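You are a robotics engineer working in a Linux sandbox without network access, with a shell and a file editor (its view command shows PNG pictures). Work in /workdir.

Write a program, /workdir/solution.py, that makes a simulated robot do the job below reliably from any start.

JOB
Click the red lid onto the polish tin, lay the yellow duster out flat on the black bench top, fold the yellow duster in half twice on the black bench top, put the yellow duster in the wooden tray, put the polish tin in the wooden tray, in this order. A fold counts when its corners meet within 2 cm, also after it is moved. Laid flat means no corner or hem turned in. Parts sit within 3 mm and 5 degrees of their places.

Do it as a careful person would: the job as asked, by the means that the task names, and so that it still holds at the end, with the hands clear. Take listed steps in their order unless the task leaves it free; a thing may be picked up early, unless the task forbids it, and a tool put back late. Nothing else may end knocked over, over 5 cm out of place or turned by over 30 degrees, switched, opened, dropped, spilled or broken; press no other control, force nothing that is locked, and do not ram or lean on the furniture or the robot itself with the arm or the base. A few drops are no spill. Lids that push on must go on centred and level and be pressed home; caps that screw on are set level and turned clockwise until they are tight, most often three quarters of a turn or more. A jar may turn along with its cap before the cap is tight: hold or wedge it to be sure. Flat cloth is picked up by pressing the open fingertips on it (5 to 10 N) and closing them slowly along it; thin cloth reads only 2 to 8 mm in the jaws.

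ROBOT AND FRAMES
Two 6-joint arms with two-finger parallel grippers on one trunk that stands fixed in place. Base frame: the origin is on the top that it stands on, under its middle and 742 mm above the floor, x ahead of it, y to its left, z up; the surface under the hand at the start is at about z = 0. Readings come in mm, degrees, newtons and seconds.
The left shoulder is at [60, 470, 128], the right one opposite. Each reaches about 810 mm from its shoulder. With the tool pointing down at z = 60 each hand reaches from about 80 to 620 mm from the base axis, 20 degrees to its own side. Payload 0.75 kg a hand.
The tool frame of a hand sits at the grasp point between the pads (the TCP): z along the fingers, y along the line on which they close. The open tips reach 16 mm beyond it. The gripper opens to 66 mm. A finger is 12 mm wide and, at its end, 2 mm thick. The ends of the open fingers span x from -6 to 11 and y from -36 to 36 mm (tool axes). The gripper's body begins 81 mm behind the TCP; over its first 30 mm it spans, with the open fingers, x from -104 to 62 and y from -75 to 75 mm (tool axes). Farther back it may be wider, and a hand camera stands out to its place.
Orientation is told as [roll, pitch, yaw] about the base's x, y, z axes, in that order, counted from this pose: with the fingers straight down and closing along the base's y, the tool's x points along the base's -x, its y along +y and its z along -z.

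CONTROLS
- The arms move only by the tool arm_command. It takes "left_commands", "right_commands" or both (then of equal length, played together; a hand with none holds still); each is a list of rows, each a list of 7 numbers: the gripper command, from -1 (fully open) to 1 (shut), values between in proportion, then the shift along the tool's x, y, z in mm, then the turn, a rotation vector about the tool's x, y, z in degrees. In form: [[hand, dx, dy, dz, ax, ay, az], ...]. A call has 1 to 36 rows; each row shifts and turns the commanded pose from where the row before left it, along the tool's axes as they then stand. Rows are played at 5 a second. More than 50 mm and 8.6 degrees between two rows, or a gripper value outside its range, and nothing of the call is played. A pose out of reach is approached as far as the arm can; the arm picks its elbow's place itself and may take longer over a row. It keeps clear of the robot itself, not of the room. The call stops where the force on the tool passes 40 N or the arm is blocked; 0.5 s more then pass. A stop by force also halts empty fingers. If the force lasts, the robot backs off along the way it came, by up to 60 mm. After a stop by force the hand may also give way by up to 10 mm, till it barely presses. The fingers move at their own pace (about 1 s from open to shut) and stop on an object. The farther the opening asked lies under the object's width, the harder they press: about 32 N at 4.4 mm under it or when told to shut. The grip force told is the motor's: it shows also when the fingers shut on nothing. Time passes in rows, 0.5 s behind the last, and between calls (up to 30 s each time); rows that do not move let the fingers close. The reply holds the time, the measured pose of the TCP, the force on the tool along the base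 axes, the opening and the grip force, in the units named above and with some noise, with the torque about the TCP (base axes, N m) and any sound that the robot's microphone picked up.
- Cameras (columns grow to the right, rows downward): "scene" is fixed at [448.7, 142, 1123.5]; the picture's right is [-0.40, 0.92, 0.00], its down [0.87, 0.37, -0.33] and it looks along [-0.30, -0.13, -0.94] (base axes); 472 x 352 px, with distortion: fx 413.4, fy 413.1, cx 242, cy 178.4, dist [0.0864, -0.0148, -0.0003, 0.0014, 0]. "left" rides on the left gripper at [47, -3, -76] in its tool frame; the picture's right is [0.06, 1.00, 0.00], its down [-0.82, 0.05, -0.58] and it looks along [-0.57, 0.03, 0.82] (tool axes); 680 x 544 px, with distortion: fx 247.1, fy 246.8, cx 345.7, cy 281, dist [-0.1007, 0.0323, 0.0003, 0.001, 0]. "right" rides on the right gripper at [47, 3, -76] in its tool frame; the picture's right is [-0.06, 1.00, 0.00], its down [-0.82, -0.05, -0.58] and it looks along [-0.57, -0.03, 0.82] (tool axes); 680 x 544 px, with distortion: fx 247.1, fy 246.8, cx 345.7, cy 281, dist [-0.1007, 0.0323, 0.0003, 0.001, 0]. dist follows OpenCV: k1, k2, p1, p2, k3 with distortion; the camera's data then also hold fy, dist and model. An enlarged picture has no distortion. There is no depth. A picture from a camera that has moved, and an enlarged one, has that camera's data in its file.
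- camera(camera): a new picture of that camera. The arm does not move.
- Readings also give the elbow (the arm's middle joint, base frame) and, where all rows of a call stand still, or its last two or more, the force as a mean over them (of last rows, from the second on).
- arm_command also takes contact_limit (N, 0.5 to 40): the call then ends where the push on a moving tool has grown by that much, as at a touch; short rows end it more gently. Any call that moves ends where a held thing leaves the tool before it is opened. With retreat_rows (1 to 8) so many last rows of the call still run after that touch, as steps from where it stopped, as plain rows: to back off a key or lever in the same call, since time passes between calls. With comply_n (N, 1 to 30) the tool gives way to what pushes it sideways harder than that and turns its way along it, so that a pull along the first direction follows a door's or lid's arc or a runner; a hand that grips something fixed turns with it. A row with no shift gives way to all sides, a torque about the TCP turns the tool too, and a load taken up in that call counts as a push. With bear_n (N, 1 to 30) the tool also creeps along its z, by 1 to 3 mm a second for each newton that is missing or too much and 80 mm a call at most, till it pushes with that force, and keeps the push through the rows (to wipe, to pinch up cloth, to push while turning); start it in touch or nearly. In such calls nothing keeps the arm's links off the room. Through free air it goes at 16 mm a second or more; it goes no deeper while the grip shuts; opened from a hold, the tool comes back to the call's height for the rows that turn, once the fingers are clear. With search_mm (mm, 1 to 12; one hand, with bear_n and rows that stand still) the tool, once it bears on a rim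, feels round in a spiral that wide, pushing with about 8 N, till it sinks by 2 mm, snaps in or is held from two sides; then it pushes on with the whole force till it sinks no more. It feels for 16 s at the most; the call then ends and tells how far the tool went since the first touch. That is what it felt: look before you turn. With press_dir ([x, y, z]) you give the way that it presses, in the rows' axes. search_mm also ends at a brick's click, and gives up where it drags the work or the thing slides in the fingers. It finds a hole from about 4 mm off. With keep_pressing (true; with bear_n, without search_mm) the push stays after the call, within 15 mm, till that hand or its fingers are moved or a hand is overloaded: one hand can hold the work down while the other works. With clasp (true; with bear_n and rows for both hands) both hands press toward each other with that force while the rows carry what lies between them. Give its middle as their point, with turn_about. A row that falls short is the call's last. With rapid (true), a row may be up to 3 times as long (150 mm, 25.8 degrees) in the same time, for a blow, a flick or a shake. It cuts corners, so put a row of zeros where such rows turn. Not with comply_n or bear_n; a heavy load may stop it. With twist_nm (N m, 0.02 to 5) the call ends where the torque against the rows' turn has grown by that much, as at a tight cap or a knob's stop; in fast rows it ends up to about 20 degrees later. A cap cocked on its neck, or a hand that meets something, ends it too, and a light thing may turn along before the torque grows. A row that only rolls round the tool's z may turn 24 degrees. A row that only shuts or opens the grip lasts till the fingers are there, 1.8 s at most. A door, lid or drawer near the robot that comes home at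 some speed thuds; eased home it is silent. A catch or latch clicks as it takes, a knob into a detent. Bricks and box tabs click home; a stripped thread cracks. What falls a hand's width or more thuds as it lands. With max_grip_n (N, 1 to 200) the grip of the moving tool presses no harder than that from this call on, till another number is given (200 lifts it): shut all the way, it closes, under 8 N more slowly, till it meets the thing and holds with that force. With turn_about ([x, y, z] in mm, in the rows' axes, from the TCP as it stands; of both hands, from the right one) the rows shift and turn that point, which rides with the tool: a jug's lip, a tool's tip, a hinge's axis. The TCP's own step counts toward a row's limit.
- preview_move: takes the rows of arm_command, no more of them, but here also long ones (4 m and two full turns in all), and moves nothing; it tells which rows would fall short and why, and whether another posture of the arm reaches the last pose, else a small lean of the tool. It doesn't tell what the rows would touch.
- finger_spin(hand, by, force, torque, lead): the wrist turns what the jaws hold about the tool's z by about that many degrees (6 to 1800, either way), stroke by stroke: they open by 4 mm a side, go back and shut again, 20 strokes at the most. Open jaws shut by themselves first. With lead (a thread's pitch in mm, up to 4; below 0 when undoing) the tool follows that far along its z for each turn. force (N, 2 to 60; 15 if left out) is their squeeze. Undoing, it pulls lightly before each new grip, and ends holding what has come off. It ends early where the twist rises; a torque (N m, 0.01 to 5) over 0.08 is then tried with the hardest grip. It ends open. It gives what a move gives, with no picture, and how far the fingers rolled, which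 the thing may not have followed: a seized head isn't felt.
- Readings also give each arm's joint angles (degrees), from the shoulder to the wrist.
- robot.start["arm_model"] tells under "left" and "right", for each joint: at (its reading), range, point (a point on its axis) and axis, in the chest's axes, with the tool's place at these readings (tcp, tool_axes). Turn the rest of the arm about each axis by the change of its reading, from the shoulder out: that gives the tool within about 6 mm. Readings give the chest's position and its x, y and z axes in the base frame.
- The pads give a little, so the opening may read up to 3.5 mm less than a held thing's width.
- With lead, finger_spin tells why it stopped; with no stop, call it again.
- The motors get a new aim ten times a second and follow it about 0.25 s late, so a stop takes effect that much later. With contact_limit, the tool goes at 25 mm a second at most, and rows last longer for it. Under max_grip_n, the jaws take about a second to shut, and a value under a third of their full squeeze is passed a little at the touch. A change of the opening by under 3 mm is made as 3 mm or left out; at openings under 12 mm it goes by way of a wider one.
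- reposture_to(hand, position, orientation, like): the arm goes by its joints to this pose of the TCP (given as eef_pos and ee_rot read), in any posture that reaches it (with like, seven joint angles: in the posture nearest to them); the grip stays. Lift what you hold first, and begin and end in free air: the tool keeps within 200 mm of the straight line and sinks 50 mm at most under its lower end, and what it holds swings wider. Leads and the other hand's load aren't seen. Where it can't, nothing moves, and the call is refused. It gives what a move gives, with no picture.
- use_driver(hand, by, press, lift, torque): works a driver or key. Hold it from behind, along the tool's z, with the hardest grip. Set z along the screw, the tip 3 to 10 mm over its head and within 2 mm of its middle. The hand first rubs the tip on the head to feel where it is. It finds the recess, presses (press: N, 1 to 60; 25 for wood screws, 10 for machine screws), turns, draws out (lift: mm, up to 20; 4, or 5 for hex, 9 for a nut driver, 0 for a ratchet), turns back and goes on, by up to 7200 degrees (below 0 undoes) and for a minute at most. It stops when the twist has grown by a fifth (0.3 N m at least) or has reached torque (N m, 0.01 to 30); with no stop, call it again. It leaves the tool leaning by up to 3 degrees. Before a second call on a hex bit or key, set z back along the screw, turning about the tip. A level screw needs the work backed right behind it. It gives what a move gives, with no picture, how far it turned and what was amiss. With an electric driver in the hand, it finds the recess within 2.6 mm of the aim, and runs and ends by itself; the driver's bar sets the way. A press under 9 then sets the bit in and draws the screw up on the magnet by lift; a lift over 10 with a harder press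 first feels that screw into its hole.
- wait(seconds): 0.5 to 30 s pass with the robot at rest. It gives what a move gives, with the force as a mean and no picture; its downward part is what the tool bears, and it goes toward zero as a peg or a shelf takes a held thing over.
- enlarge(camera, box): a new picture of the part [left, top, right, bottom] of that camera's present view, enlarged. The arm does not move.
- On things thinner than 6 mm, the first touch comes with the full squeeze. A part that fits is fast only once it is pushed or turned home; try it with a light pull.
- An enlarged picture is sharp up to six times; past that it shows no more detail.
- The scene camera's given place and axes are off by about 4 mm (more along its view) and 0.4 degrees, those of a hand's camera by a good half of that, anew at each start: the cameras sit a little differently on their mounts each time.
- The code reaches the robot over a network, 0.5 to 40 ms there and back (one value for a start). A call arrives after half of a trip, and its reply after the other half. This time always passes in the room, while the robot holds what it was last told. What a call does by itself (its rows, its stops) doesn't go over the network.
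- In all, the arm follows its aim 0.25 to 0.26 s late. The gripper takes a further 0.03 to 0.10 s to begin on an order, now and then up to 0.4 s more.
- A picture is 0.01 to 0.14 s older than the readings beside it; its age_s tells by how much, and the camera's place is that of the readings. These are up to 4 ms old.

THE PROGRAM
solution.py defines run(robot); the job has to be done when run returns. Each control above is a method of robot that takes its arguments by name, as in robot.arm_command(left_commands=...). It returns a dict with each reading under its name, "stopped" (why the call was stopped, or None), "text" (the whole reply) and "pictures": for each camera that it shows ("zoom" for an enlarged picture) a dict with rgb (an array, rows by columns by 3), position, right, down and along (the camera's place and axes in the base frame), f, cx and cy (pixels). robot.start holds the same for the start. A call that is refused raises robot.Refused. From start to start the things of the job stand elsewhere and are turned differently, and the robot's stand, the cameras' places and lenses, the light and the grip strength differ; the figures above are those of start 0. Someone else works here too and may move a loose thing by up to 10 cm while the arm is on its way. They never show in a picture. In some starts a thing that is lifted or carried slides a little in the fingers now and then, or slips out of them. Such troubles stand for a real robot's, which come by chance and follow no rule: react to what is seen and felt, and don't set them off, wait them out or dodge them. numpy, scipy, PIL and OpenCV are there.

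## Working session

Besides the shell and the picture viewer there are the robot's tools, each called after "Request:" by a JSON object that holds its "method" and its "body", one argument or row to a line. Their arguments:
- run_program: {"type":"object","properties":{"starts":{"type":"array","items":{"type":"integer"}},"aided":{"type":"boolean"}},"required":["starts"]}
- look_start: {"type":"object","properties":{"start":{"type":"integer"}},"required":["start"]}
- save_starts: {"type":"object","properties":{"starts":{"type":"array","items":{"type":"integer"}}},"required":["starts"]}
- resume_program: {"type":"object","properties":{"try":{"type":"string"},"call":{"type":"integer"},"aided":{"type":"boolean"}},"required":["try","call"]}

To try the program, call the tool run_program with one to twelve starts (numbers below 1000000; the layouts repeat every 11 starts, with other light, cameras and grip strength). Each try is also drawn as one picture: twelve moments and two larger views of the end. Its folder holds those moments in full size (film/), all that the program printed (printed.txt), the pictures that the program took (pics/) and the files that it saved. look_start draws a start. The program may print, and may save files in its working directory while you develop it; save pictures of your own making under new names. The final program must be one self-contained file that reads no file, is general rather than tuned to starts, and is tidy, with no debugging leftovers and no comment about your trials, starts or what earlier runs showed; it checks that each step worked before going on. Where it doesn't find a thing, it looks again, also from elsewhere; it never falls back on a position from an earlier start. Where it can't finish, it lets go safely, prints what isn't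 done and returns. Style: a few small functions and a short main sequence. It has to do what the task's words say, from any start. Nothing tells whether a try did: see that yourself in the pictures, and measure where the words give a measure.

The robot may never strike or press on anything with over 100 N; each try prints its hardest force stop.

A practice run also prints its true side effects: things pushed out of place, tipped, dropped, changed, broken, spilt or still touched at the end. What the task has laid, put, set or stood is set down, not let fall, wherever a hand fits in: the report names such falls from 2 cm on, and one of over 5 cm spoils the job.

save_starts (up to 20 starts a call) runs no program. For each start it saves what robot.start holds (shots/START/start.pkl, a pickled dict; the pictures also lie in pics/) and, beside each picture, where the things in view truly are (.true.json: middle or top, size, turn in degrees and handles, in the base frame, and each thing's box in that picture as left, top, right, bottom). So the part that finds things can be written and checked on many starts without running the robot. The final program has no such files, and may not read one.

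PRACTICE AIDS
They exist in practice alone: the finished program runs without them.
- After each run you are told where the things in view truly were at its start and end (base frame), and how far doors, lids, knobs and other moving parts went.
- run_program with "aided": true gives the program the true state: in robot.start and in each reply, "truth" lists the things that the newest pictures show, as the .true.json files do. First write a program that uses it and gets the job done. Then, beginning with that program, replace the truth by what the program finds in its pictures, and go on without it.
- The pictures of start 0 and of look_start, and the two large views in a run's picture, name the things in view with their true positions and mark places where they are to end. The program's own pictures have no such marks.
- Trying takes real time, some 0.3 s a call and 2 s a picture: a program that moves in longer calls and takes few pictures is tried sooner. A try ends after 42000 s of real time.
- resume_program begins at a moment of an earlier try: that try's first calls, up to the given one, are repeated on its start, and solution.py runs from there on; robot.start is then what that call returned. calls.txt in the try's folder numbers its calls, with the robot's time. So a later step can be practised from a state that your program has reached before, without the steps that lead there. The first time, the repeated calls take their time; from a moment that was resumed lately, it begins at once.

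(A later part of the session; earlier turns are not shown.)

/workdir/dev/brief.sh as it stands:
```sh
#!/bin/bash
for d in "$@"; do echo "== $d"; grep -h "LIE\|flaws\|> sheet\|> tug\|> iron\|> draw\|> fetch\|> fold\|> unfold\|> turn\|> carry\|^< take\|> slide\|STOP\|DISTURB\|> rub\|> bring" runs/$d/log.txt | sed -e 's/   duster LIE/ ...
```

```bash
cd /workdir; dev/brief.sh 063_start256 063_start260
```

```text
== 063_start256

L 1 t=111 0.082 frame=[114.  109.2] open 0.18 top 63.0 pairs 129 all 214 xy 214
L 2 t=111 0.079 frame=[112.2 107.7] open 0.18 top 63.0 pairs 129 all 214 xy 214 | > fetch . 15
L 3 t=138 0.375 frame=[301.7 181.9] open 0.4 top 52.0 pairs 186 all 313 xy 313 | > sheet +x twist -35 length 184
L 4 t=169 0.385 frame=[298.8 177.4] open 0.41 top 52.0 pairs 182 all 301 xy 301 | > sheet -x twist 21 length 194 | > sheet -x twist 25 length 272
L 5 t=208 0.529 frame=[250.1 263.4] open 0.54 top 40.0 pairs 222 all 291 xy 291 | > sheet +x twist -32 length 259
L 6 t=239 0.849 frame=[303.8 315.7] open 0.86 top 25.0 pairs 262 all 387 xy 387 | > sheet *x twist -82 length 220
L 7 t=276 0.811 frame=[314.8 263.7] open 0.86 top 8.0 pairs 261 all 390 xy 386 | > tug left
L 8 t=292 1.000 frame=[317.3 318.8] open 0.99 top 10.0 pairs 315 all 444 xy 444 | [(388,8,5,T),(74,12,2,T),(70,-301,2,T),(384,-305,21,F)] | > iron right
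L 9 t=307 0.999 frame=[317.3 318.9] open 0.99 top 9.0 pairs 315 all 444 xy 444 | [(388,8,4,T),(74,12,2,T),(70,-301,2,T),(384,-305,20,F)] | > iron right
L 10 t=320 0.997 frame=[317.3 318.8] open 0.99 top 8.0 pairs 315 all 444 xy 444 | [(388,8,4,T),(74,12,2,T),(69,-301,2,T),(383,-305,19,F)] | > sheet *x twist 1 length 311
L 11 t=352 0.838 frame=[315.6 287.9] open 0.88 top 12.0 pairs 276 all 395 xy 391 | > tug left
L 12 t=368 1.006 frame=[317.8 317.7] open 1.0 top 9.0 pairs 303 all 444 xy 444 | [(379,-317,8,T),(374,-3,6,T),(60,-7,11,F),(65,-321,0,T)] | > sheet *x twist -91 length 311
L 13 t=396 0.968 frame=[315.6 316.4] open 0.97 top 22.0 pairs 300 all 422 xy 422 | [(389,-306,10,T),(383,7,24,T),(69,0,16,F),(76,-313,2,T)] | > iron left
L 14 t=414 0.975 frame=[315.7 316.3] open 0.97 top 13.0 pairs 300 all 438 xy 438 | [(389,-306,10,T),(383,7,10,T),(69,0,16,F),(75,-312,2,T)] | > sheet *x twist -91 length 311
L 15 t=443 0.988 frame=[317.  318.3] open 0.99 top 13.0 pairs 300 all 433 xy 433 | [(364,-279,8,T),(346,34,17,T),(33,16,16,T),(51,-297,0,T)] | > tug left
L 16 t=458 0.997 frame=[318.3 317.8] open 1.0 top 12.0 pairs 309 all 448 xy 448 | [(372,-270,8,T),(348,42,2,T),(35,19,17,T),(59,-293,0,T)] | > tug left
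L 17 t=472 0.998 frame=[318.2 317.9] open 1.0 top 12.0 pairs 309 all 448 xy 448 | [(372,-270,9,T),(348,42,2,T),(35,19,17,T),(59,-293,1,T)] | > sheet *x twist -4 length 311
L 18 t=504 0.839 frame=[278.7 315.8] open 0.86 top 12.0 pairs 267 all 414 xy 411 | > tug left
L 19 t=522 1.005 frame=[318.8 318.6] open 1.0 top 9.0 pairs 302 all 445 xy 445 | [(378,-318,12,T),(369,-4,6,T),(55,-14,10,F),(64,-328,0,T)] | > iron right
L 20 t=537 1.005 frame=[318.5 318.9] open 1.0 top 9.0 pairs 305 all 444 xy 444 | [(377,-319,9,T),(369,-5,6,T),(55,-13,11,F),(63,-327,0,T)] | > sheet *x twist -91 length 311
L 21 t=580 0.833 frame=[318.7 272.9] open 0.86 top 10.0 pairs 258 all 412 xy 410 | > tug left
L 22 t=597 1.008 frame=[319.2 318.2] open 1.0 top 9.0 pairs 309 all 443 xy 443 | [(388,-34,4,T),(75,-7,-1,T),(48,-320,17,F),(361,-347,5,T)] | > sheet *x twist -85 length 311
L 23 t=630 0.797 frame=[314.1 268.9] open 0.84 top 10.0 pairs 268 all 394 xy 388 | > tug left
L 24 t=647 1.006 frame=[318.2 319.1] open 1.0 top 9.0 pairs 306 all 443 xy 443 | [(387,-20,6,T),(73,-9,16,F),(62,-323,0,T),(376,-334,5,T)] | > sheet *x twist -88 length 311
L 25 t=686 0.817 frame=[319.2 270. ] open 0.85 top 12.0 pairs 248 all 410 xy 409 | > tug left
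L 26 t=703 1.005 frame=[319.6 318.3] open 1.0 top 9.0 pairs 308 all 446 xy 446 | [(391,-11,10,T),(77,-1,-1,T),(67,-315,14,F),(381,-325,5,T)] | > sheet *x twist -88 length 311
L 27 t=736 0.807 frame=[316.3 260.9] open 0.84 top 7.0 pairs 258 all 396 xy 392 | > tug left
L 28 t=753 1.009 frame=[318.5 319.3] open 1.0 top 10.0 pairs 313 all 441 xy 441 | [(380,-17,8,T),(66,-13,3,T),(62,-327,0,T),(376,-331,12,T)] | > tug right
L 29 t=766 1.011 frame=[318.3 319.1] open 1.0 top 8.0 pairs 312 all 442 xy 442 | [(389,-28,7,T),(75,-17,3,T),(64,-331,2,T),(377,-342,9,T)] | > fold_once . 0
L 30 t=801 0.502 frame=[321.2 158.1] open 0.51 top 14.0 pairs 10 all 315 xy 315 | > turn_over . 0 | > slide right [ 312.1 -108.8    0. ] [ 354.2 -112.8    0. ] -3.0336452901665933
L 31 t=814 0.471 frame=[302.8 159.1] open 0.5 top 13.0 pairs 9 all 311 xy 310 | < take_by_faces T
L 32 t=841 0.271 frame=[167.  169.1] open 0.27 top 22.0 pairs 23 all 25 xy 25 | > unfold
L 33 t=841 0.271 frame=[167.1 169.2] open 0.27 top 22.0 pairs 23 all 25 xy 25 | > sheet +x twist -2 length 158
L 34 t=873 0.268 frame=[188.1 193.3] open 0.29 top 49.0 pairs 50 all 137 xy 136
L 35 t=873 0.270 frame=[188.2 194.2] open 0.29 top 49.0 pairs 50 all 137 xy 136 | > draw_out . [0. 0. 0.]
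L 36 t=903 0.313 frame=[145.3 331.4] open 0.33 top 36.0 pairs 130 all 273 xy 273 | > sheet -x twist -39 length 310
L 37 t=942 0.413 frame=[228.7 289.2] open 0.43 top 38.0 pairs 227 all 247 xy 247 | > sheet +x twist -52 length 150
L 38 t=978 0.387 frame=[213.  260.2] open 0.4 top 39.0 pairs 197 all 244 xy 244 | > sheet -x twist 59 length 227
L 39 t=1021 0.327 frame=[258.6 182.7] open 0.35 top 44.0 pairs 213 all 263 xy 263 | > draw_out . [ 146.  -139.6    0. ]
L 40 t=1049 0.258 frame=[139.5 263.3] open 0.28 top 45.0 pairs 223 all 238 xy 238 | > draw_out . [ 360. -410.    0.]
L 41 t=1081 0.349 frame=[178.5 294.7] open 0.36 top 34.0 pairs 248 all 282 xy 281 | > sheet -x twist -41 length 288

== 063_start260

L 1 t=109 0.203 frame=[224.8 128.3] open 0.23 top 64.0 pairs 128 all 226 xy 226
L 2 t=109 0.199 frame=[222.1 127. ] open 0.23 top 64.0 pairs 128 all 226 xy 226 | > fetch . 15
L 3 t=136 0.304 frame=[158.  275.1] open 0.32 top 32.0 pairs 223 all 280 xy 280 | > draw_out . [240.  10.   0.]
L 4 t=167 0.354 frame=[311.2 125.4] open 0.37 top 28.0 pairs 59 all 300 xy 300 | > sheet -x twist 8 length 292
L 5 t=207 0.582 frame=[300.3 215.3] open 0.6 top 30.0 pairs 123 all 322 xy 322 | > sheet -x twist 3 length 280
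L 6 t=240 0.595 frame=[218.9 299.9] open 0.6 top 30.0 pairs 157 all 332 xy 332 | > sheet +x twist -8 length 274
L 7 t=272 0.905 frame=[315.3 309.8] open 0.9 top 25.0 pairs 275 all 368 xy 368 | [(382,303,41,F),(68,305,9,T),(67,-8,8,T),(381,-10,58,F)] | > sheet -x twist 0 length 311
L 8 t=310 0.949 frame=[313.9 314.5] open 0.96 top 16.0 pairs 296 all 400 xy 400 | [(394,337,27,F),(81,341,15,T),(76,27,16,T),(390,23,21,T)] | > iron right
L 9 t=329 0.933 frame=[313.8 309. ] open 0.93 top 14.0 pairs 298 all 415 xy 415 | [(401,326,30,F),(87,330,14,T),(83,16,18,T),(397,12,9,T)] | > tug left
L 10 t=345 0.966 frame=[312.  318.6] open 0.96 top 13.0 pairs 307 all 426 xy 426 | [(393,12,10,T),(391,326,26,F),(77,323,2,T),(79,9,5,T)] | > iron left
L 11 t=361 0.961 frame=[310.9 319. ] open 0.96 top 13.0 pairs 307 all 426 xy 426 | [(393,12,9,T),(390,326,31,F),(76,323,2,T),(79,9,6,T)] | > sheet *x twist 88 length 311
L 12 t=395 0.947 frame=[315.5 313.1] open 0.94 top 19.0 pairs 298 all 408 xy 408 | [(485,31,20,T),(466,344,29,T),(153,325,25,F),(172,12,2,T)] | > tug left
L 13 t=412 0.968 frame=[317.4 316. ] open 0.97 top 17.0 pairs 298 all 417 xy 417 | [(386,42,12,T),(352,354,20,T),(40,320,20,F),(74,8,0,T)] | > iron left
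L 14 t=426 0.977 frame=[317.4 316.2] open 0.98 top 17.0 pairs 298 all 443 xy 443 | [(386,42,13,T),(352,354,3,T),(40,320,21,F),(74,8,1,T)] | > iron right
L 15 t=443 0.980 frame=[314.  317.9] open 0.98 top 10.0 pairs 310 all 443 xy 443 | [(385,41,5,T),(352,354,4,T),(40,321,20,F),(73,9,1,T)] | > sheet *x twist 84 length 311
L 16 t=476 0.923 frame=[316.6 312.7] open 0.92 top 31.0 pairs 287 all 406 xy 405 | [(491,43,50,F),(440,353,42,F),(130,301,4,T),(181,-7,21,T)] | > tug left
L 17 t=493 0.984 frame=[317.8 316.7] open 0.99 top 17.0 pairs 297 all 436 xy 436 | [(382,-2,11,T),(372,311,14,T),(58,300,1,T),(68,-12,15,F)] | > iron left
L 18 t=507 0.985 frame=[317.9 316.4] open 0.99 top 13.0 pairs 297 all 436 xy 436 | [(382,-2,10,T),(371,311,9,T),(57,300,1,T),(68,-13,16,F)] | > sheet *x twist 88 length 311
L 19 t=540 0.951 frame=[314.5 312.4] open 0.95 top 18.0 pairs 291 all 408 xy 408 | [(486,40,17,T),(449,352,34,F),(137,316,9,T),(174,4,5,T)] | > tug left
L 20 t=558 0.986 frame=[315.2 316.7] open 0.97 top 13.0 pairs 305 all 438 xy 438 | [(381,5,16,F),(376,319,11,T),(62,314,6,T),(67,0,0,T)] | > iron right
L 21 t=576 0.983 frame=[315.  315.3] open 0.98 top 8.0 pairs 305 all 436 xy 436 | [(400,297,11,T),(86,301,7,T),(81,-12,2,T),(395,-16,14,F)] | > tug left
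L 22 t=589 0.995 frame=[316.4 317.3] open 1.0 top 9.0 pairs 311 all 447 xy 447 | [(399,-11,13,F),(399,302,1,T),(85,302,7,T),(85,-11,0,T)] | > tug left
L 23 t=605 0.996 frame=[316.6 317. ] open 0.99 top 9.0 pairs 311 all 447 xy 447 | [(382,-8,14,F),(375,305,2,T),(61,298,6,T),(69,-15,0,T)] | > iron right
L 24 t=623 0.992 frame=[315.9 317.1] open 1.0 top 8.0 pairs 313 all 445 xy 445 | [(394,-26,13,F),(394,287,2,T),(80,286,6,T),(80,-27,2,T)] | > sheet *x twist 90 length 311
L 25 t=663 0.942 frame=[315.3 315.2] open 0.95 top 14.0 pairs 269 all 441 xy 441 | [(482,37,4,T),(442,348,42,F),(130,308,4,T),(171,-3,41,F)] | > tug left
L 26 t=680 0.969 frame=[317.  316.5] open 0.97 top 12.0 pairs 273 all 446 xy 446 | [(384,3,2,T),(373,317,37,F),(59,305,2,T),(70,-7,37,F)] | > iron left
L 27 t=696 0.967 frame=[318.  316.1] open 0.97 top 12.0 pairs 272 all 445 xy 445 | [(384,3,1,T),(373,317,35,F),(59,305,3,T),(70,-7,37,F)] | > iron left
L 28 t=711 0.964 frame=[318.2 316.1] open 0.97 top 11.0 pairs 272 all 445 xy 445 | [(384,4,1,T),(372,318,37,F),(58,305,2,T),(70,-8,37,F)] | > sheet *x twist 87 length 264 |    STOP t=735 stopped in row 1 (left hand): the held thing left the tool; the
L 29 t=742 0.926 frame=[314.  317.5] open 0.93 top 26.0 pairs 269 all 443 xy 443 | [(389,-1,3,T),(379,312,37,F),(65,302,2,T),(75,-11,62,F)] | > iron left
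L 30 t=758 0.922 frame=[314.7 316.7] open 0.93 top 26.0 pairs 266 all 443 xy 443 | [(388,-1,3,T),(379,312,40,F),(65,303,4,T),(74,-10,61,F)] | > sheet *x twist 89 length 214
L 31 t=803 0.787 frame=[314.3 299.3] open 0.8 top 33.0 pairs 256 all 396 xy 396 | > tug left
L 32 t=820 0.822 frame=[315.7 308. ] open 0.83 top 31.0 pairs 263 all 422 xy 422 | > sheet *x twist -3 length 235
L 33 t=851 0.793 frame=[312.5 313.1] open 0.8 top 37.0 pairs 268 all 414 xy 414 | > tug left
L 34 t=868 0.861 frame=[316.  312.7] open 0.87 top 24.0 pairs 269 all 430 xy 430 | > sheet *x twist 70 length 311
L 35 t=904 0.836 frame=[316.9 315.9] open 0.84 top 22.0 pairs 276 all 436 xy 436 | > tug left
L 36 t=920 0.931 frame=[315.3 318. ] open 0.93 top 25.0 pairs 275 all 439 xy 439 | [(432,316,47,F),(126,386,12,T),(56,80,39,F),(362,10,-3,T)] | > sheet *x twist 105 length 268
L 37 t=961 0.843 frame=[304.8 313. ] open 0.85 top 31.0 pairs 247 all 400 xy 400 | > tug left
L 38 t=978 0.960 frame=[316.8 316.4] open 0.96 top 12.0 pairs 266 all 439 xy 439 | [(382,-30,44,F),(353,281,7,T),(40,251,31,F),(70,-60,2,T)] | > sheet *x twist 83 length 261
L 39 t=1011 0.910 frame=[312.5 315.4] open 0.91 top 27.0 pairs 261 all 436 xy 436 | [(502,42,5,T),(444,351,53,T),(135,292,7,T),(194,-16,39,F)] | > tug left
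L 40 t=1029 0.964 frame=[316.3 315.9] open 0.97 top 14.0 pairs 270 all 440 xy 440 | [(387,-4,5,T),(371,309,38,F),(58,293,3,T),(74,-20,33,F)] | > iron left
L 41 t=1045 0.959 frame=[316.5 315.7] open 0.96 top 13.0 pairs 268 all 439 xy 439 | [(387,-5,5,T),(372,308,39,F),(58,293,3,T),(73,-20,34,F)] | > iron left
L 42 t=1061 0.950 frame=[316.5 315.6] open 0.95 top 13.0 pairs 268 all 439 xy 439 | [(386,-5,5,T),(371,307,43,F),(58,292,3,T),(73,-20,34,F)] | > sheet *x twist 86 length 273
L 43 t=1099 0.917 frame=[314.7 314.8] open 0.92 top 23.0 pairs 269 all 428 xy 428 | [(494,-3,62,F),(464,309,17,T),(151,278,37,F),(181,-33,5,T)] | > tug left
```

```bash
cd /workdir; for s in 250 252 254 255 258 259 261; do dev/brief.sh 063_start$s | awk '/fold_once/{p=1} p||/^==/' | cut -c1-200; done; for s in 250 251 252 253 254 255 256 258 259 261; do echo "== $s"; grep -E "shut t=|down t=|hang w" runs/063_start$s/log.txt | tail -7 | awk '/shut t=/{p=1} p' | sed -e 's/goal.*tips/tips/' | cut -c1-250; done
```

```text
== 063_start250
L 18 t=550 1.002 frame=[318.3 317.3] open 0.99 top 10.0 pairs 306 all 439 xy 439 | [(382,3,6,T),(68,12,6,T),(59,-301,8,T),(373,-310,3,T)] | > fold_once . 0
L 19 t=586 0.498 frame=[318.9 159.3] open 0.51 top 14.0 pairs 14 all 314 xy 314 | > turn_over . 0 | > slide right [313.  -96.8   0. ] [ 351.8 -101.2    0. ] -3.2348035688236783
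L 20 t=600 0.485 frame=[158.8 313.7] open 0.52 top 14.0 pairs 14 all 314 xy 314 | < take_by_faces T
L 21 t=627 0.253 frame=[158.7 163.7] open 0.27 top 20.0 pairs 8 all 15 xy 9 | > slide right [176.2 -96.1   0. ] [351.8  10.    0. ] -3.0412391601158952
L 22 t=644 0.249 frame=[157.7 162.6] open 0.27 top 20.0 pairs 9 all 16 xy 10 | > carry_by_faces . 0 | < take_by_faces T
L 23 t=674 0.259 frame=[161.9 165. ] open 0.27 top 22.0 pairs 11 all 13 xy 13
L 24 t=674 0.259 frame=[162.  164.9] open 0.27 top 22.0 pairs 11 all 13 xy 13
L 25 t=694 0.259 frame=[161.9 164.8] open 0.27 top 22.0 pairs 11 all 13 xy 13
L 26 t=718 0.259 frame=[162.  164.8] open 0.27 top 22.0 pairs 11 all 13 xy 13

== 063_start252
L 21 t=579 0.998 frame=[318.8 317.4] open 0.99 top 14.0 pairs 312 all 444 xy 444 | [(388,-18,10,T),(74,-15,1,T),(70,-329,5,T),(384,-332,5,T)] | > fold_once . 0
L 22 t=612 0.505 frame=[317.5 160. ] open 0.51 top 11.0 pairs 25 all 315 xy 315 | > turn_over . 0 | > slide right [313.  -95.9   0. ] [ 358.2 -100.3    0. ] -3.2032706013858707
L 23 t=625 0.491 frame=[159.7 314.5] open 0.52 top 10.0 pairs 25 all 313 xy 313 | < take_by_faces T
L 24 t=651 0.251 frame=[158.2 162.9] open 0.27 top 15.0 pairs 24 all 25 xy 25 | > slide right [179.7 -88.6   0. ] [358.2  30.    0. ] -8.905841247437683
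L 25 t=668 0.252 frame=[159.1 161.7] open 0.27 top 15.0 pairs 23 all 25 xy 25 | > carry_by_faces . 0 | < take_by_faces T
L 26 t=697 0.254 frame=[161.8 160.1] open 0.26 top 21.0 pairs 27 all 27 xy 27
L 27 t=697 0.254 frame=[161.7 159.9] open 0.26 top 21.0 pairs 27 all 27 xy 27
L 28 t=718 0.254 frame=[161.8 160. ] open 0.26 top 21.0 pairs 27 all 27 xy 27
L 29 t=737 0.254 frame=[162. 160.] open 0.26 top 21.0 pairs 27 all 27 xy 27

== 063_start254
L 16 t=480 1.011 frame=[318.3 318.2] open 1.0 top 8.0 pairs 312 all 442 xy 442 | [(384,-260,6,T),(382,53,6,T),(68,51,-1,T),(70,-262,1,T)] | > fold_once . 0
L 17 t=517 0.509 frame=[319.4 160.5] open 0.51 top 14.0 pairs 10 all 315 xy 315 | > turn_over . 0 | > slide right [ 315.4 -100.4    0. ] [ 353.8 -106.4    0. ] -4.478854395708274
L 18 t=530 0.492 frame=[160.2 312.2] open 0.51 top 14.0 pairs 10 all 315 xy 315 | < take_by_faces T
L 19 t=556 0.260 frame=[167.3 161.7] open 0.27 top 18.0 pairs 10 all 16 xy 16 | > slide right [ 194.5 -107.9    0. ] [353.8  30.    0. ] 5.661724012746494
L 20 t=574 0.257 frame=[168.2 159.8] open 0.27 top 17.0 pairs 9 all 15 xy 15 | > carry_by_faces . 0 | < take_by_faces T
L 21 t=603 0.260 frame=[162.2 166.1] open 0.27 top 21.0 pairs 6 all 9 xy 9
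L 22 t=603 0.260 frame=[162.3 166.1] open 0.27 top 21.0 pairs 6 all 9 xy 9
L 23 t=624 0.260 frame=[162.2 166.2] open 0.27 top 21.0 pairs 6 all 9 xy 9
L 24 t=652 0.260 frame=[162.3 166. ] open 0.27 top 21.0 pairs 6 all 9 xy 9

== 063_start255
L 29 t=810 0.998 frame=[317.4 317.2] open 1.0 top 8.0 pairs 312 all 440 xy 440 | [(389,-2,8,T),(75,0,0,T),(73,-313,5,T),(387,-316,6,T)] | > fold_once . 0
L 30 t=847 0.496 frame=[320.8 159.3] open 0.5 top 27.0 pairs 10 all 311 xy 311 | > turn_over . 0 | > slide right [317.8 -95.3   0. ] [355.2 -99.5   0. ] -3.1040974774522425
L 31 t=860 0.502 frame=[159.7 322.1] open 0.5 top 24.0 pairs 11 all 313 xy 313 | < take_by_faces T
L 32 t=885 0.256 frame=[159.7 163.6] open 0.26 top 26.0 pairs 7 all 15 xy 13 | > slide right [185.1 -94.    0. ] [355.2 -15.    0. ] -1.187641713694092
L 33 t=902 0.254 frame=[160.1 160.6] open 0.27 top 26.0 pairs 7 all 15 xy 12 | > carry_by_faces . 0 | < take_by_faces T
L 34 t=930 0.257 frame=[161.8 162.5] open 0.27 top 24.0 pairs 9 all 13 xy 12
L 35 t=930 0.257 frame=[161.9 162.6] open 0.27 top 24.0 pairs 9 all 13 xy 12
L 36 t=950 0.257 frame=[161.8 162.7] open 0.27 top 24.0 pairs 9 all 13 xy 12
L 37 t=974 0.257 frame=[161.9 162.5] open 0.27 top 24.0 pairs 9 all 13 xy 12

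== 063_start258
L 21 t=652 0.996 frame=[317.  321.2] open 1.0 top 9.0 pairs 305 all 443 xy 443 | [(391,-29,7,T),(77,-19,-2,T),(67,-332,11,T),(380,-343,7,T)] | > fold_once . 0
L 22 t=689 0.492 frame=[322.  157.6] open 0.5 top 18.0 pairs 11 all 310 xy 310 | > turn_over . 0 | > slide right [317.4 -94.7   0. ] [355.2 -97.2   0. ] -1.8398767876897428
L 23 t=702 0.480 frame=[319.2 157.1] open 0.49 top 18.0 pairs 12 all 312 xy 312 | < take_by_faces T
L 24 t=728 0.258 frame=[162.5 167. ] open 0.27 top 19.0 pairs 16 all 25 xy 21 | > slide right [178.9 -86.9   0. ] [355.2  30.    0. ] -4.150126310159366
L 25 t=746 0.256 frame=[166.4 161.3] open 0.27 top 19.0 pairs 14 all 24 xy 20 | > carry_by_faces . 0 | < take_by_faces T
L 26 t=775 0.263 frame=[165.4 166.2] open 0.27 top 23.0 pairs 13 all 21 xy 18
L 27 t=775 0.263 frame=[165.4 166.2] open 0.27 top 23.0 pairs 13 all 21 xy 18
L 28 t=797 0.263 frame=[165.4 166.2] open 0.27 top 23.0 pairs 13 all 21 xy 18
L 29 t=820 0.263 frame=[165.5 166.2] open 0.27 top 23.0 pairs 13 all 21 xy 18

== 063_start259
L 15 t=476 0.987 frame=[317. 316.] open 0.97 top 14.0 pairs 310 all 439 xy 439 | [(388,43,9,T),(74,50,0,T),(67,-263,3,T),(381,-270,9,T)] | > fold_once . 0
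L 16 t=511 0.497 frame=[317.6 159. ] open 0.5 top 20.0 pairs 14 all 309 xy 309 | > turn_over . 0 | > slide right [312.7 -98.5   0. ] [ 354.2 -101.8    0. ] -2.444559336348307
L 17 t=524 0.493 frame=[159.6 315.4] open 0.51 top 17.0 pairs 15 all 311 xy 311 | < take_by_faces T
L 18 t=551 0.252 frame=[159.7 160.5] open 0.27 top 21.0 pairs 10 all 12 xy 11 | > slide right [173.5 -90.3   0. ] [354.2  30.    0. ] -3.9713945320572512
L 19 t=568 0.250 frame=[159.  159.5] open 0.26 top 21.0 pairs 11 all 13 xy 11 | > carry_by_faces . 0 | < take_by_faces T
L 20 t=599 0.262 frame=[166.3 163. ] open 0.27 top 34.0 pairs 28 all 41 xy 33
L 21 t=599 0.262 frame=[166.5 163. ] open 0.27 top 34.0 pairs 28 all 41 xy 33
L 22 t=621 0.262 frame=[166.4 162.8] open 0.27 top 34.0 pairs 28 all 41 xy 33
L 23 t=650 0.262 frame=[166.4 163.1] open 0.27 top 34.0 pairs 28 all 41 xy 33

== 063_start261
L 14 t=406 1.006 frame=[317.8 317.8] open 1.0 top 10.0 pairs 313 all 441 xy 441 | [(384,1,6,T),(70,8,0,T),(63,-305,5,T),(377,-312,7,T)] | > fold_once . 0
L 15 t=438 0.498 frame=[322.9 157.6] open 0.5 top 18.0 pairs 26 all 306 xy 306 | > turn_over . 0 | > slide right [308.1 -96.4   0. ] [355.8 -99.4   0. ] -2.2196792282596647
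L 16 t=451 0.455 frame=[297.1 157.6] open 0.5 top 18.0 pairs 25 all 304 xy 302 | < take_by_faces T
L 17 t=476 0.251 frame=[160.1 161.1] open 0.27 top 25.0 pairs 20 all 24 xy 22 | > slide right [190.1 -92.3   0. ] [355.8  15.    0. ] 0.97284546935111
L 18 t=494 0.244 frame=[159.3 157.7] open 0.26 top 25.0 pairs 22 all 24 xy 23 | > carry_by_faces . 0 | < take_by_faces T
L 19 t=522 0.261 frame=[161.5 167.4] open 0.27 top 28.0 pairs 19 all 22 xy 22
L 20 t=522 0.261 frame=[161.5 167.3] open 0.27 top 28.0 pairs 19 all 22 xy 22
L 21 t=543 0.261 frame=[161.6 167.5] open 0.27 top 28.0 pairs 19 all 22 xy 22
L 22 t=565 0.261 frame=[161.3 167.3] open 0.27 top 28.0 pairs 19 all 22 xy 22

== 250
   duster shut t=613 tips [[407.9, -41.8, 15.6], [408.3, -158.3, 14.2]] w=[2.0, 2.4] [[423, -168, 25], [422, -165, 26], [121, -173, 13], [117, -170, 1]] open 0.5 top 29.0 pairs 13 all 307 xy 306
   duster down t=619 tips [[143.0, -41.8, 15.8], [142.5, -157.6, 14.9]] w=[2.0, 2.4] [[142, -168, 29], [141, -165, 30], [120, -170, 15], [114, -169, 1]] open 0.27 top 34.0 pairs 15 all 40 xy 28
   duster shut t=658 tips [[408.0, 77.3, 15.8], [409.8, -39.6, 17.0]] w=[3.4, 4.2] [[291, -66, 12], [284, -63, 8], [282, -63, 7], [282, -63, 1]] open 0.25 top 30.0 pairs 9 all 15 xy 9
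   duster hang w=[3.2, 4.1] [[54, 126, 46], [59, 137, 36], [60, 134, 35], [76, 140, 34]] open 0.06 top 192.0 pairs 17 all 29 xy 26
   duster down t=666 tips [[209.1, 280.9, 20.7], [216.8, 169.8, 19.9]] w=[3.7, 4.2] [[105, 126, 14], [96, 131, 9], [94, 132, 9], [100, 135, 7]] open 0.24 top 39.0 pairs 11 all 13 xy 13
== 251
== 252
   duster shut t=637 tips [[412.9, -43.1, 14.8], [415.1, -158.5, 12.6]] w=[2.6, 2.6] [[423, -169, 26], [135, -162, 1], [118, -180, 1], [423, -168, 28]] open 0.51 top 28.0 pairs 25 all 306 xy 305
   duster down t=643 tips [[146.9, -40.9, 16.3], [146.1, -158.4, 14.2]] w=[2.6, 2.4] [[137, -168, 32], [133, -162, 1], [115, -180, 3], [136, -167, 32]] open 0.26 top 33.0 pairs 26 all 38 xy 25
   duster shut t=682 tips [[414.0, 94.2, 14.5], [415.2, -22.6, 15.4]] w=[3.4, 5.3] [[279, -45, 14], [293, -32, 1], [276, -50, 2], [277, -43, 4]] open 0.26 top 27.0 pairs 23 all 25 xy 25
   duster hang w=[3.4, 5.0] [[67, 151, 40], [90, 169, 42], [77, 155, 29], [65, 158, 33]] open 0.06 top 196.0 pairs 23 all 29 xy 29
   duster down t=690 tips [[219.8, 317.4, 18.2], [240.2, 203.0, 21.2]] w=[3.4, 5.0] [[116, 153, 17], [130, 172, 7], [113, 152, 7], [113, 156, 9]] open 0.23 top 36.0 pairs 26 all 26 xy 26
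== 253
== 254
   duster shut t=543 tips [[410.7, -49.2, 14.3], [410.6, -164.1, 13.7]] w=[2.5, 2.3] [[424, -160, 26], [425, -157, 31], [122, -182, 8], [122, -172, 5]] open 0.49 top 31.0 pairs 10 all 305 xy 304
   duster down t=549 tips [[152.8, -45.8, 28.5], [148.5, -165.3, 23.3]] w=[2.5, 2.3] [[145, -161, 42], [141, -158, 44], [117, -179, 10], [117, -169, 6]] open 0.26 top 44.0 pairs 11 all 47 xy 33
   duster shut t=587 tips [[409.9, 92.5, 16.2], [410.3, -22.8, 17.6]] w=[3.8, 4.8] [[288, -38, 10], [277, -33, 7], [283, -47, 7], [281, -38, 5]] open 0.25 top 30.0 pairs 12 all 15 xy 15
   duster hang w=[3.8, 4.4] [[66, 154, 43], [65, 161, 32], [73, 151, 32], [75, 162, 35]] open 0.06 top 192.0 pairs 13 all 14 xy 13
   duster down t=596 tips [[211.7, 304.0, 18.5], [226.8, 192.2, 20.0]] w=[4.6, 4.6] [[114, 153, 14], [103, 155, 11], [106, 150, 11], [111, 156, 9]] open 0.24 top 39.0 pairs 7 all 12 xy 11
== 255
   duster shut t=873 tips [[412.8, -44.3, 14.7], [410.5, -158.4, 13.9]] w=[2.5, 2.4] [[120, -175, 6], [124, -174, 4], [421, -150, 25], [425, -164, 30]] open 0.5 top 32.0 pairs 15 all 306 xy 305
   duster down t=879 tips [[140.8, -42.1, 16.3], [141.4, -159.0, 13.3]] w=[2.5, 2.4] [[119, -175, 10], [123, -174, 7], [138, -150, 30], [136, -164, 35]] open 0.24 top 38.0 pairs 15 all 37 xy 31
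   duster shut t=916 tips [[411.0, 47.6, 14.5], [414.3, -67.9, 15.3]] w=[3.4, 5.0] [[282, -94, 7], [286, -93, 5], [284, -83, 11], [277, -87, 12]] open 0.25 top 29.0 pairs 8 all 13 xy 11
   duster hang w=[3.4, 4.6] [[77, 147, 35], [79, 151, 39], [60, 160, 40], [60, 158, 37]] open 0.07 top 197.0 pairs 6 all 22 xy 21
   duster down t=924 tips [[246.3, 276.4, 17.1], [238.6, 158.5, 23.3]] w=[3.4, 4.8] [[112, 140, 13], [116, 143, 10], [108, 154, 17], [105, 150, 16]] open 0.24 top 41.0 pairs 6 all 15 xy 15
== 256
   duster shut t=828 tips [[410.7, -54.2, 17.9], [410.7, -166.9, 12.8]] w=[1.9, 2.4] [[434, -175, 38], [133, -182, 1], [129, -177, 1], [421, -172, 24]] open 0.49 top 38.0 pairs 19 all 307 xy 305
   duster down t=834 tips [[150.7, -57.8, 21.3], [149.0, -174.0, 15.1]] w=[1.9, 2.4] [[145, -181, 48], [129, -181, 1], [127, -176, 1], [148, -178, 29]] open 0.25 top 49.0 pairs 19 all 51 xy 21
   duster hang w=[3.2, 10.5] [[44, -60, 111], [58, -35, 68], [26, -158, 117], [41, -149, 197]] open 0.12 top 299.0 pairs 82 all 173 xy 127
   duster hang w=[3.2, 9.5] [[519, -186, 103], [483, -67, 310], [483, -185, 188], [472, -287, 297]] open 0.19 top 328.0 pairs 224 all 241 xy 220
   duster hang w=[2.7, 2.7] [[48, -171, 280], [77, -10, 222], [35, -135, 253], [29, -138, 47]] open 0.1 top 312.0 pairs 206 all 236 xy 164
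   duster hang w=[6.5, 2.7] [[480, -53, 173], [487, -36, 313], [508, -92, 203], [470, -274, 306]] open 0.2 top 323.0 pairs 213 all 258 xy 239
   duster hang w=[3.0, 3.5] [[484, -199, 77], [500, -37, 243], [570, -111, 195], [449, -281, 292]] open 0.22 top 319.0 pairs 232 all 254 xy 249
== 258
   duster shut t=715 tips [[411.4, -37.6, 15.5], [411.5, -147.7, 14.5]] w=[2.1, 2.3] [[131, -154, 3], [424, -156, 28], [426, -157, 29], [127, -164, 1]] open 0.48 top 37.0 pairs 11 all 300 xy 299
   duster down t=721 tips [[153.6, -40.9, 15.8], [160.1, -151.9, 15.2]] w=[2.2, 2.3] [[126, -165, 2], [157, -163, 27], [156, -164, 32], [127, -166, 1]] open 0.26 top 41.0 pairs 5 all 42 xy 31
   duster shut t=760 tips [[414.3, 95.8, 16.2], [412.6, -19.7, 16.3]] w=[3.8, 4.4] [[279, -46, 2], [288, -50, 2], [294, -56, 15], [280, -41, 1]] open 0.25 top 28.0 pairs 16 all 25 xy 21
   duster hang w=[3.8, 4.3] [[85, 128, 29], [69, 122, 37], [67, 111, 47], [83, 134, 29]] open 0.07 top 189.0 pairs 15 all 33 xy 28
   duster down t=768 tips [[195.8, 301.8, 18.9], [226.9, 192.9, 20.8]] w=[4.7, 4.3] [[113, 124, 7], [120, 124, 9], [131, 120, 16], [117, 134, 7]] open 0.25 top 36.0 pairs 14 all 22 xy 20
== 259
   duster shut t=537 tips [[412.9, -43.9, 17.1], [409.6, -159.4, 13.9]] w=[2.2, 1.9] [[421, -168, 25], [121, -159, 13], [119, -171, 5], [418, -168, 24]] open 0.49 top 28.0 pairs 15 all 303 xy 302
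   duster down t=543 tips [[142.8, -42.0, 17.6], [145.6, -156.5, 14.8]] w=[2.2, 1.9] [[143, -164, 30], [121, -159, 11], [118, -174, 11], [143, -164, 26]] open 0.26 top 33.0 pairs 15 all 33 xy 27
   duster shut t=583 tips [[412.2, 93.2, 18.0], [411.4, -23.3, 18.8]] w=[3.0, 5.2] [[279, -44, 7], [273, -41, 5], [274, -48, 5], [273, -38, 10]] open 0.24 top 27.0 pairs 9 all 11 xy 10
   duster hang w=[3.0, 5.2] [[-7, 147, 34], [15, 154, 28], [16, 152, 22], [-13, 156, 26]] open 0.07 top 184.0 pairs 13 all 30 xy 29
   duster down t=592 tips [[170.2, 273.1, 16.3], [155.0, 155.8, 25.5]] w=[3.0, 5.2] [[26, 144, 24], [57, 146, 7], [23, 147, 7], [21, 152, 28]] open 0.24 top 36.0 pairs 34 all 42 xy 36
== 261
   duster shut t=463 tips [[414.1, -37.8, 16.5], [413.0, -151.5, 13.9]] w=[1.8, 2.2] [[423, -171, 18], [423, -167, 20], [130, -175, 18], [131, -152, 9]] open 0.49 top 22.0 pairs 25 all 293 xy 293
   duster down t=470 tips [[149.1, -41.9, 16.0], [150.1, -157.4, 12.0]] w=[0.7, 2.5] [[152, -176, 19], [151, -171, 20], [135, -171, 20], [134, -149, 9]] open 0.26 top 22.0 pairs 25 all 34 xy 32
   duster shut t=507 tips [[412.1, 74.4, 15.1], [412.8, -40.0, 16.5]] w=[3.2, 4.7] [[301, -61, 9], [291, -60, 10], [284, -61, 17], [287, -39, 9]] open 0.25 top 34.0 pairs 24 all 26 xy 26
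   duster hang w=[3.2, 4.7] [[51, 136, 55], [46, 146, 35], [50, 143, 30], [58, 164, 33]] open 0.07 top 196.0 pairs 23 all 36 xy 29
   duster down t=515 tips [[204.0, 289.0, 18.8], [213.2, 176.3, 22.9]] w=[3.2, 5.0] [[109, 138, 12], [90, 143, 13], [87, 142, 12], [93, 153, 8]] open 0.24 top 44.0 pairs 20 all 22 xy 22
```

```bash
cd /workdir; cat dev/sheet.py; ls runs/063_start252 | head -80 | tr '\n' ' '; python3 dev/sheet.py v/a.png 5 380 runs/063_start252/k_21lie.png runs/063_start252/k_21hang.png runs/063_start252/k_22lie.png runs/063_start252/k_24lie.png runs/063_start252/k_26lie.png runs/063_start261/k_14lie.png runs/063_start261/k_14hang.png runs/063_start261/k_15lie.png runs/063_start261/k_17lie.png runs/063_start261/k_19lie.png runs/063_start251/k_24lie.png runs/063_start251/k_24hang.png runs/063_start251/k_25lie.png runs/063_start251/k_26down.png runs/063_start251/k_27lie.png
```

```text
import cv2, numpy as np, sys, glob
def sheet(files,out,cols,w=500):
    ims=[]
    for f in files:
        im=cv2.imread(f); h=int(w*0.8); s=min(w/im.shape[1],h/im.shape[0]); im=cv2.resize(im,None,fx=s,fy=s,interpolation=cv2.INTER_AREA)[:h,:w]; im=cv2.copyMakeBorder(im,0,h-im.shape[0],0,w-im.shape[1],0)
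        cv2.putText(im,f.split('/')[-2][:3]+'_'+f.split('/')[-2].split('start')[-1]+' '+f.split('/')[-1][2:-4],(5,18),0,0.55,(255,255,255),1); ims.append(im)
    while len(ims)%cols: ims.append(ims[0]*0)
    cv2.imwrite(out,np.vstack([np.hstack(ims[i:i+cols]) for i in range(0,len(ims),cols)]))
if __name__=='__main__':
    sheet([f for p in sys.argv[4:] for f in sorted(glob.glob(p))],sys.argv[1],int(sys.argv[2]),int(sys.argv[3]))
cal.pkl calls.txt film film.png k_01lie.pkl k_01lie.png k_02lie.pkl k_02lie.png k_03lie.pkl k_03lie.png k_04lie.pkl k_04lie.png k_05hang.pkl k_05hang.png k_05lie.pkl k_05lie.png k_06lie.pkl k_06lie.png k_07hang.pkl k_07hang.png k_07lie.pkl k_07lie.png k_08lie.pkl k_08lie.png k_09hang.pkl k_09hang.png k_09lie.pkl k_09lie.png k_10lie.pkl k_10lie.png k_11lie.pkl k_11lie.png k_12hang.pkl k_12hang.png k_12lie.pkl k_12lie.png k_13lie.pkl k_13lie.png k_14hang.pkl k_14hang.png k_14lie.pkl k_14lie.png k_15lie.pkl k_15lie.png k_16hang.pkl k_16hang.png k_16lie.pkl k_16lie.png k_17lie.pkl k_17lie.png k_18lie.pkl k_18lie.png k_19lie.pkl k_19lie.png k_20lie.pkl k_20lie.png k_21hang.pkl k_21hang.png k_21lie.pkl k_21lie.png k_22lie.pkl k_22lie.png k_23down.pkl k_23down.png k_23lie.pkl k_23lie.png k_23shut.pkl k_23shut.png k_24lie.pkl k_24lie.png k_25down.pkl k_25down.png k_25hang.pkl k_25hang.png k_25lie.pkl k_25lie.png k_25shut.pkl k_25shut.png k_26lie.pkl k_26lie.png 
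```

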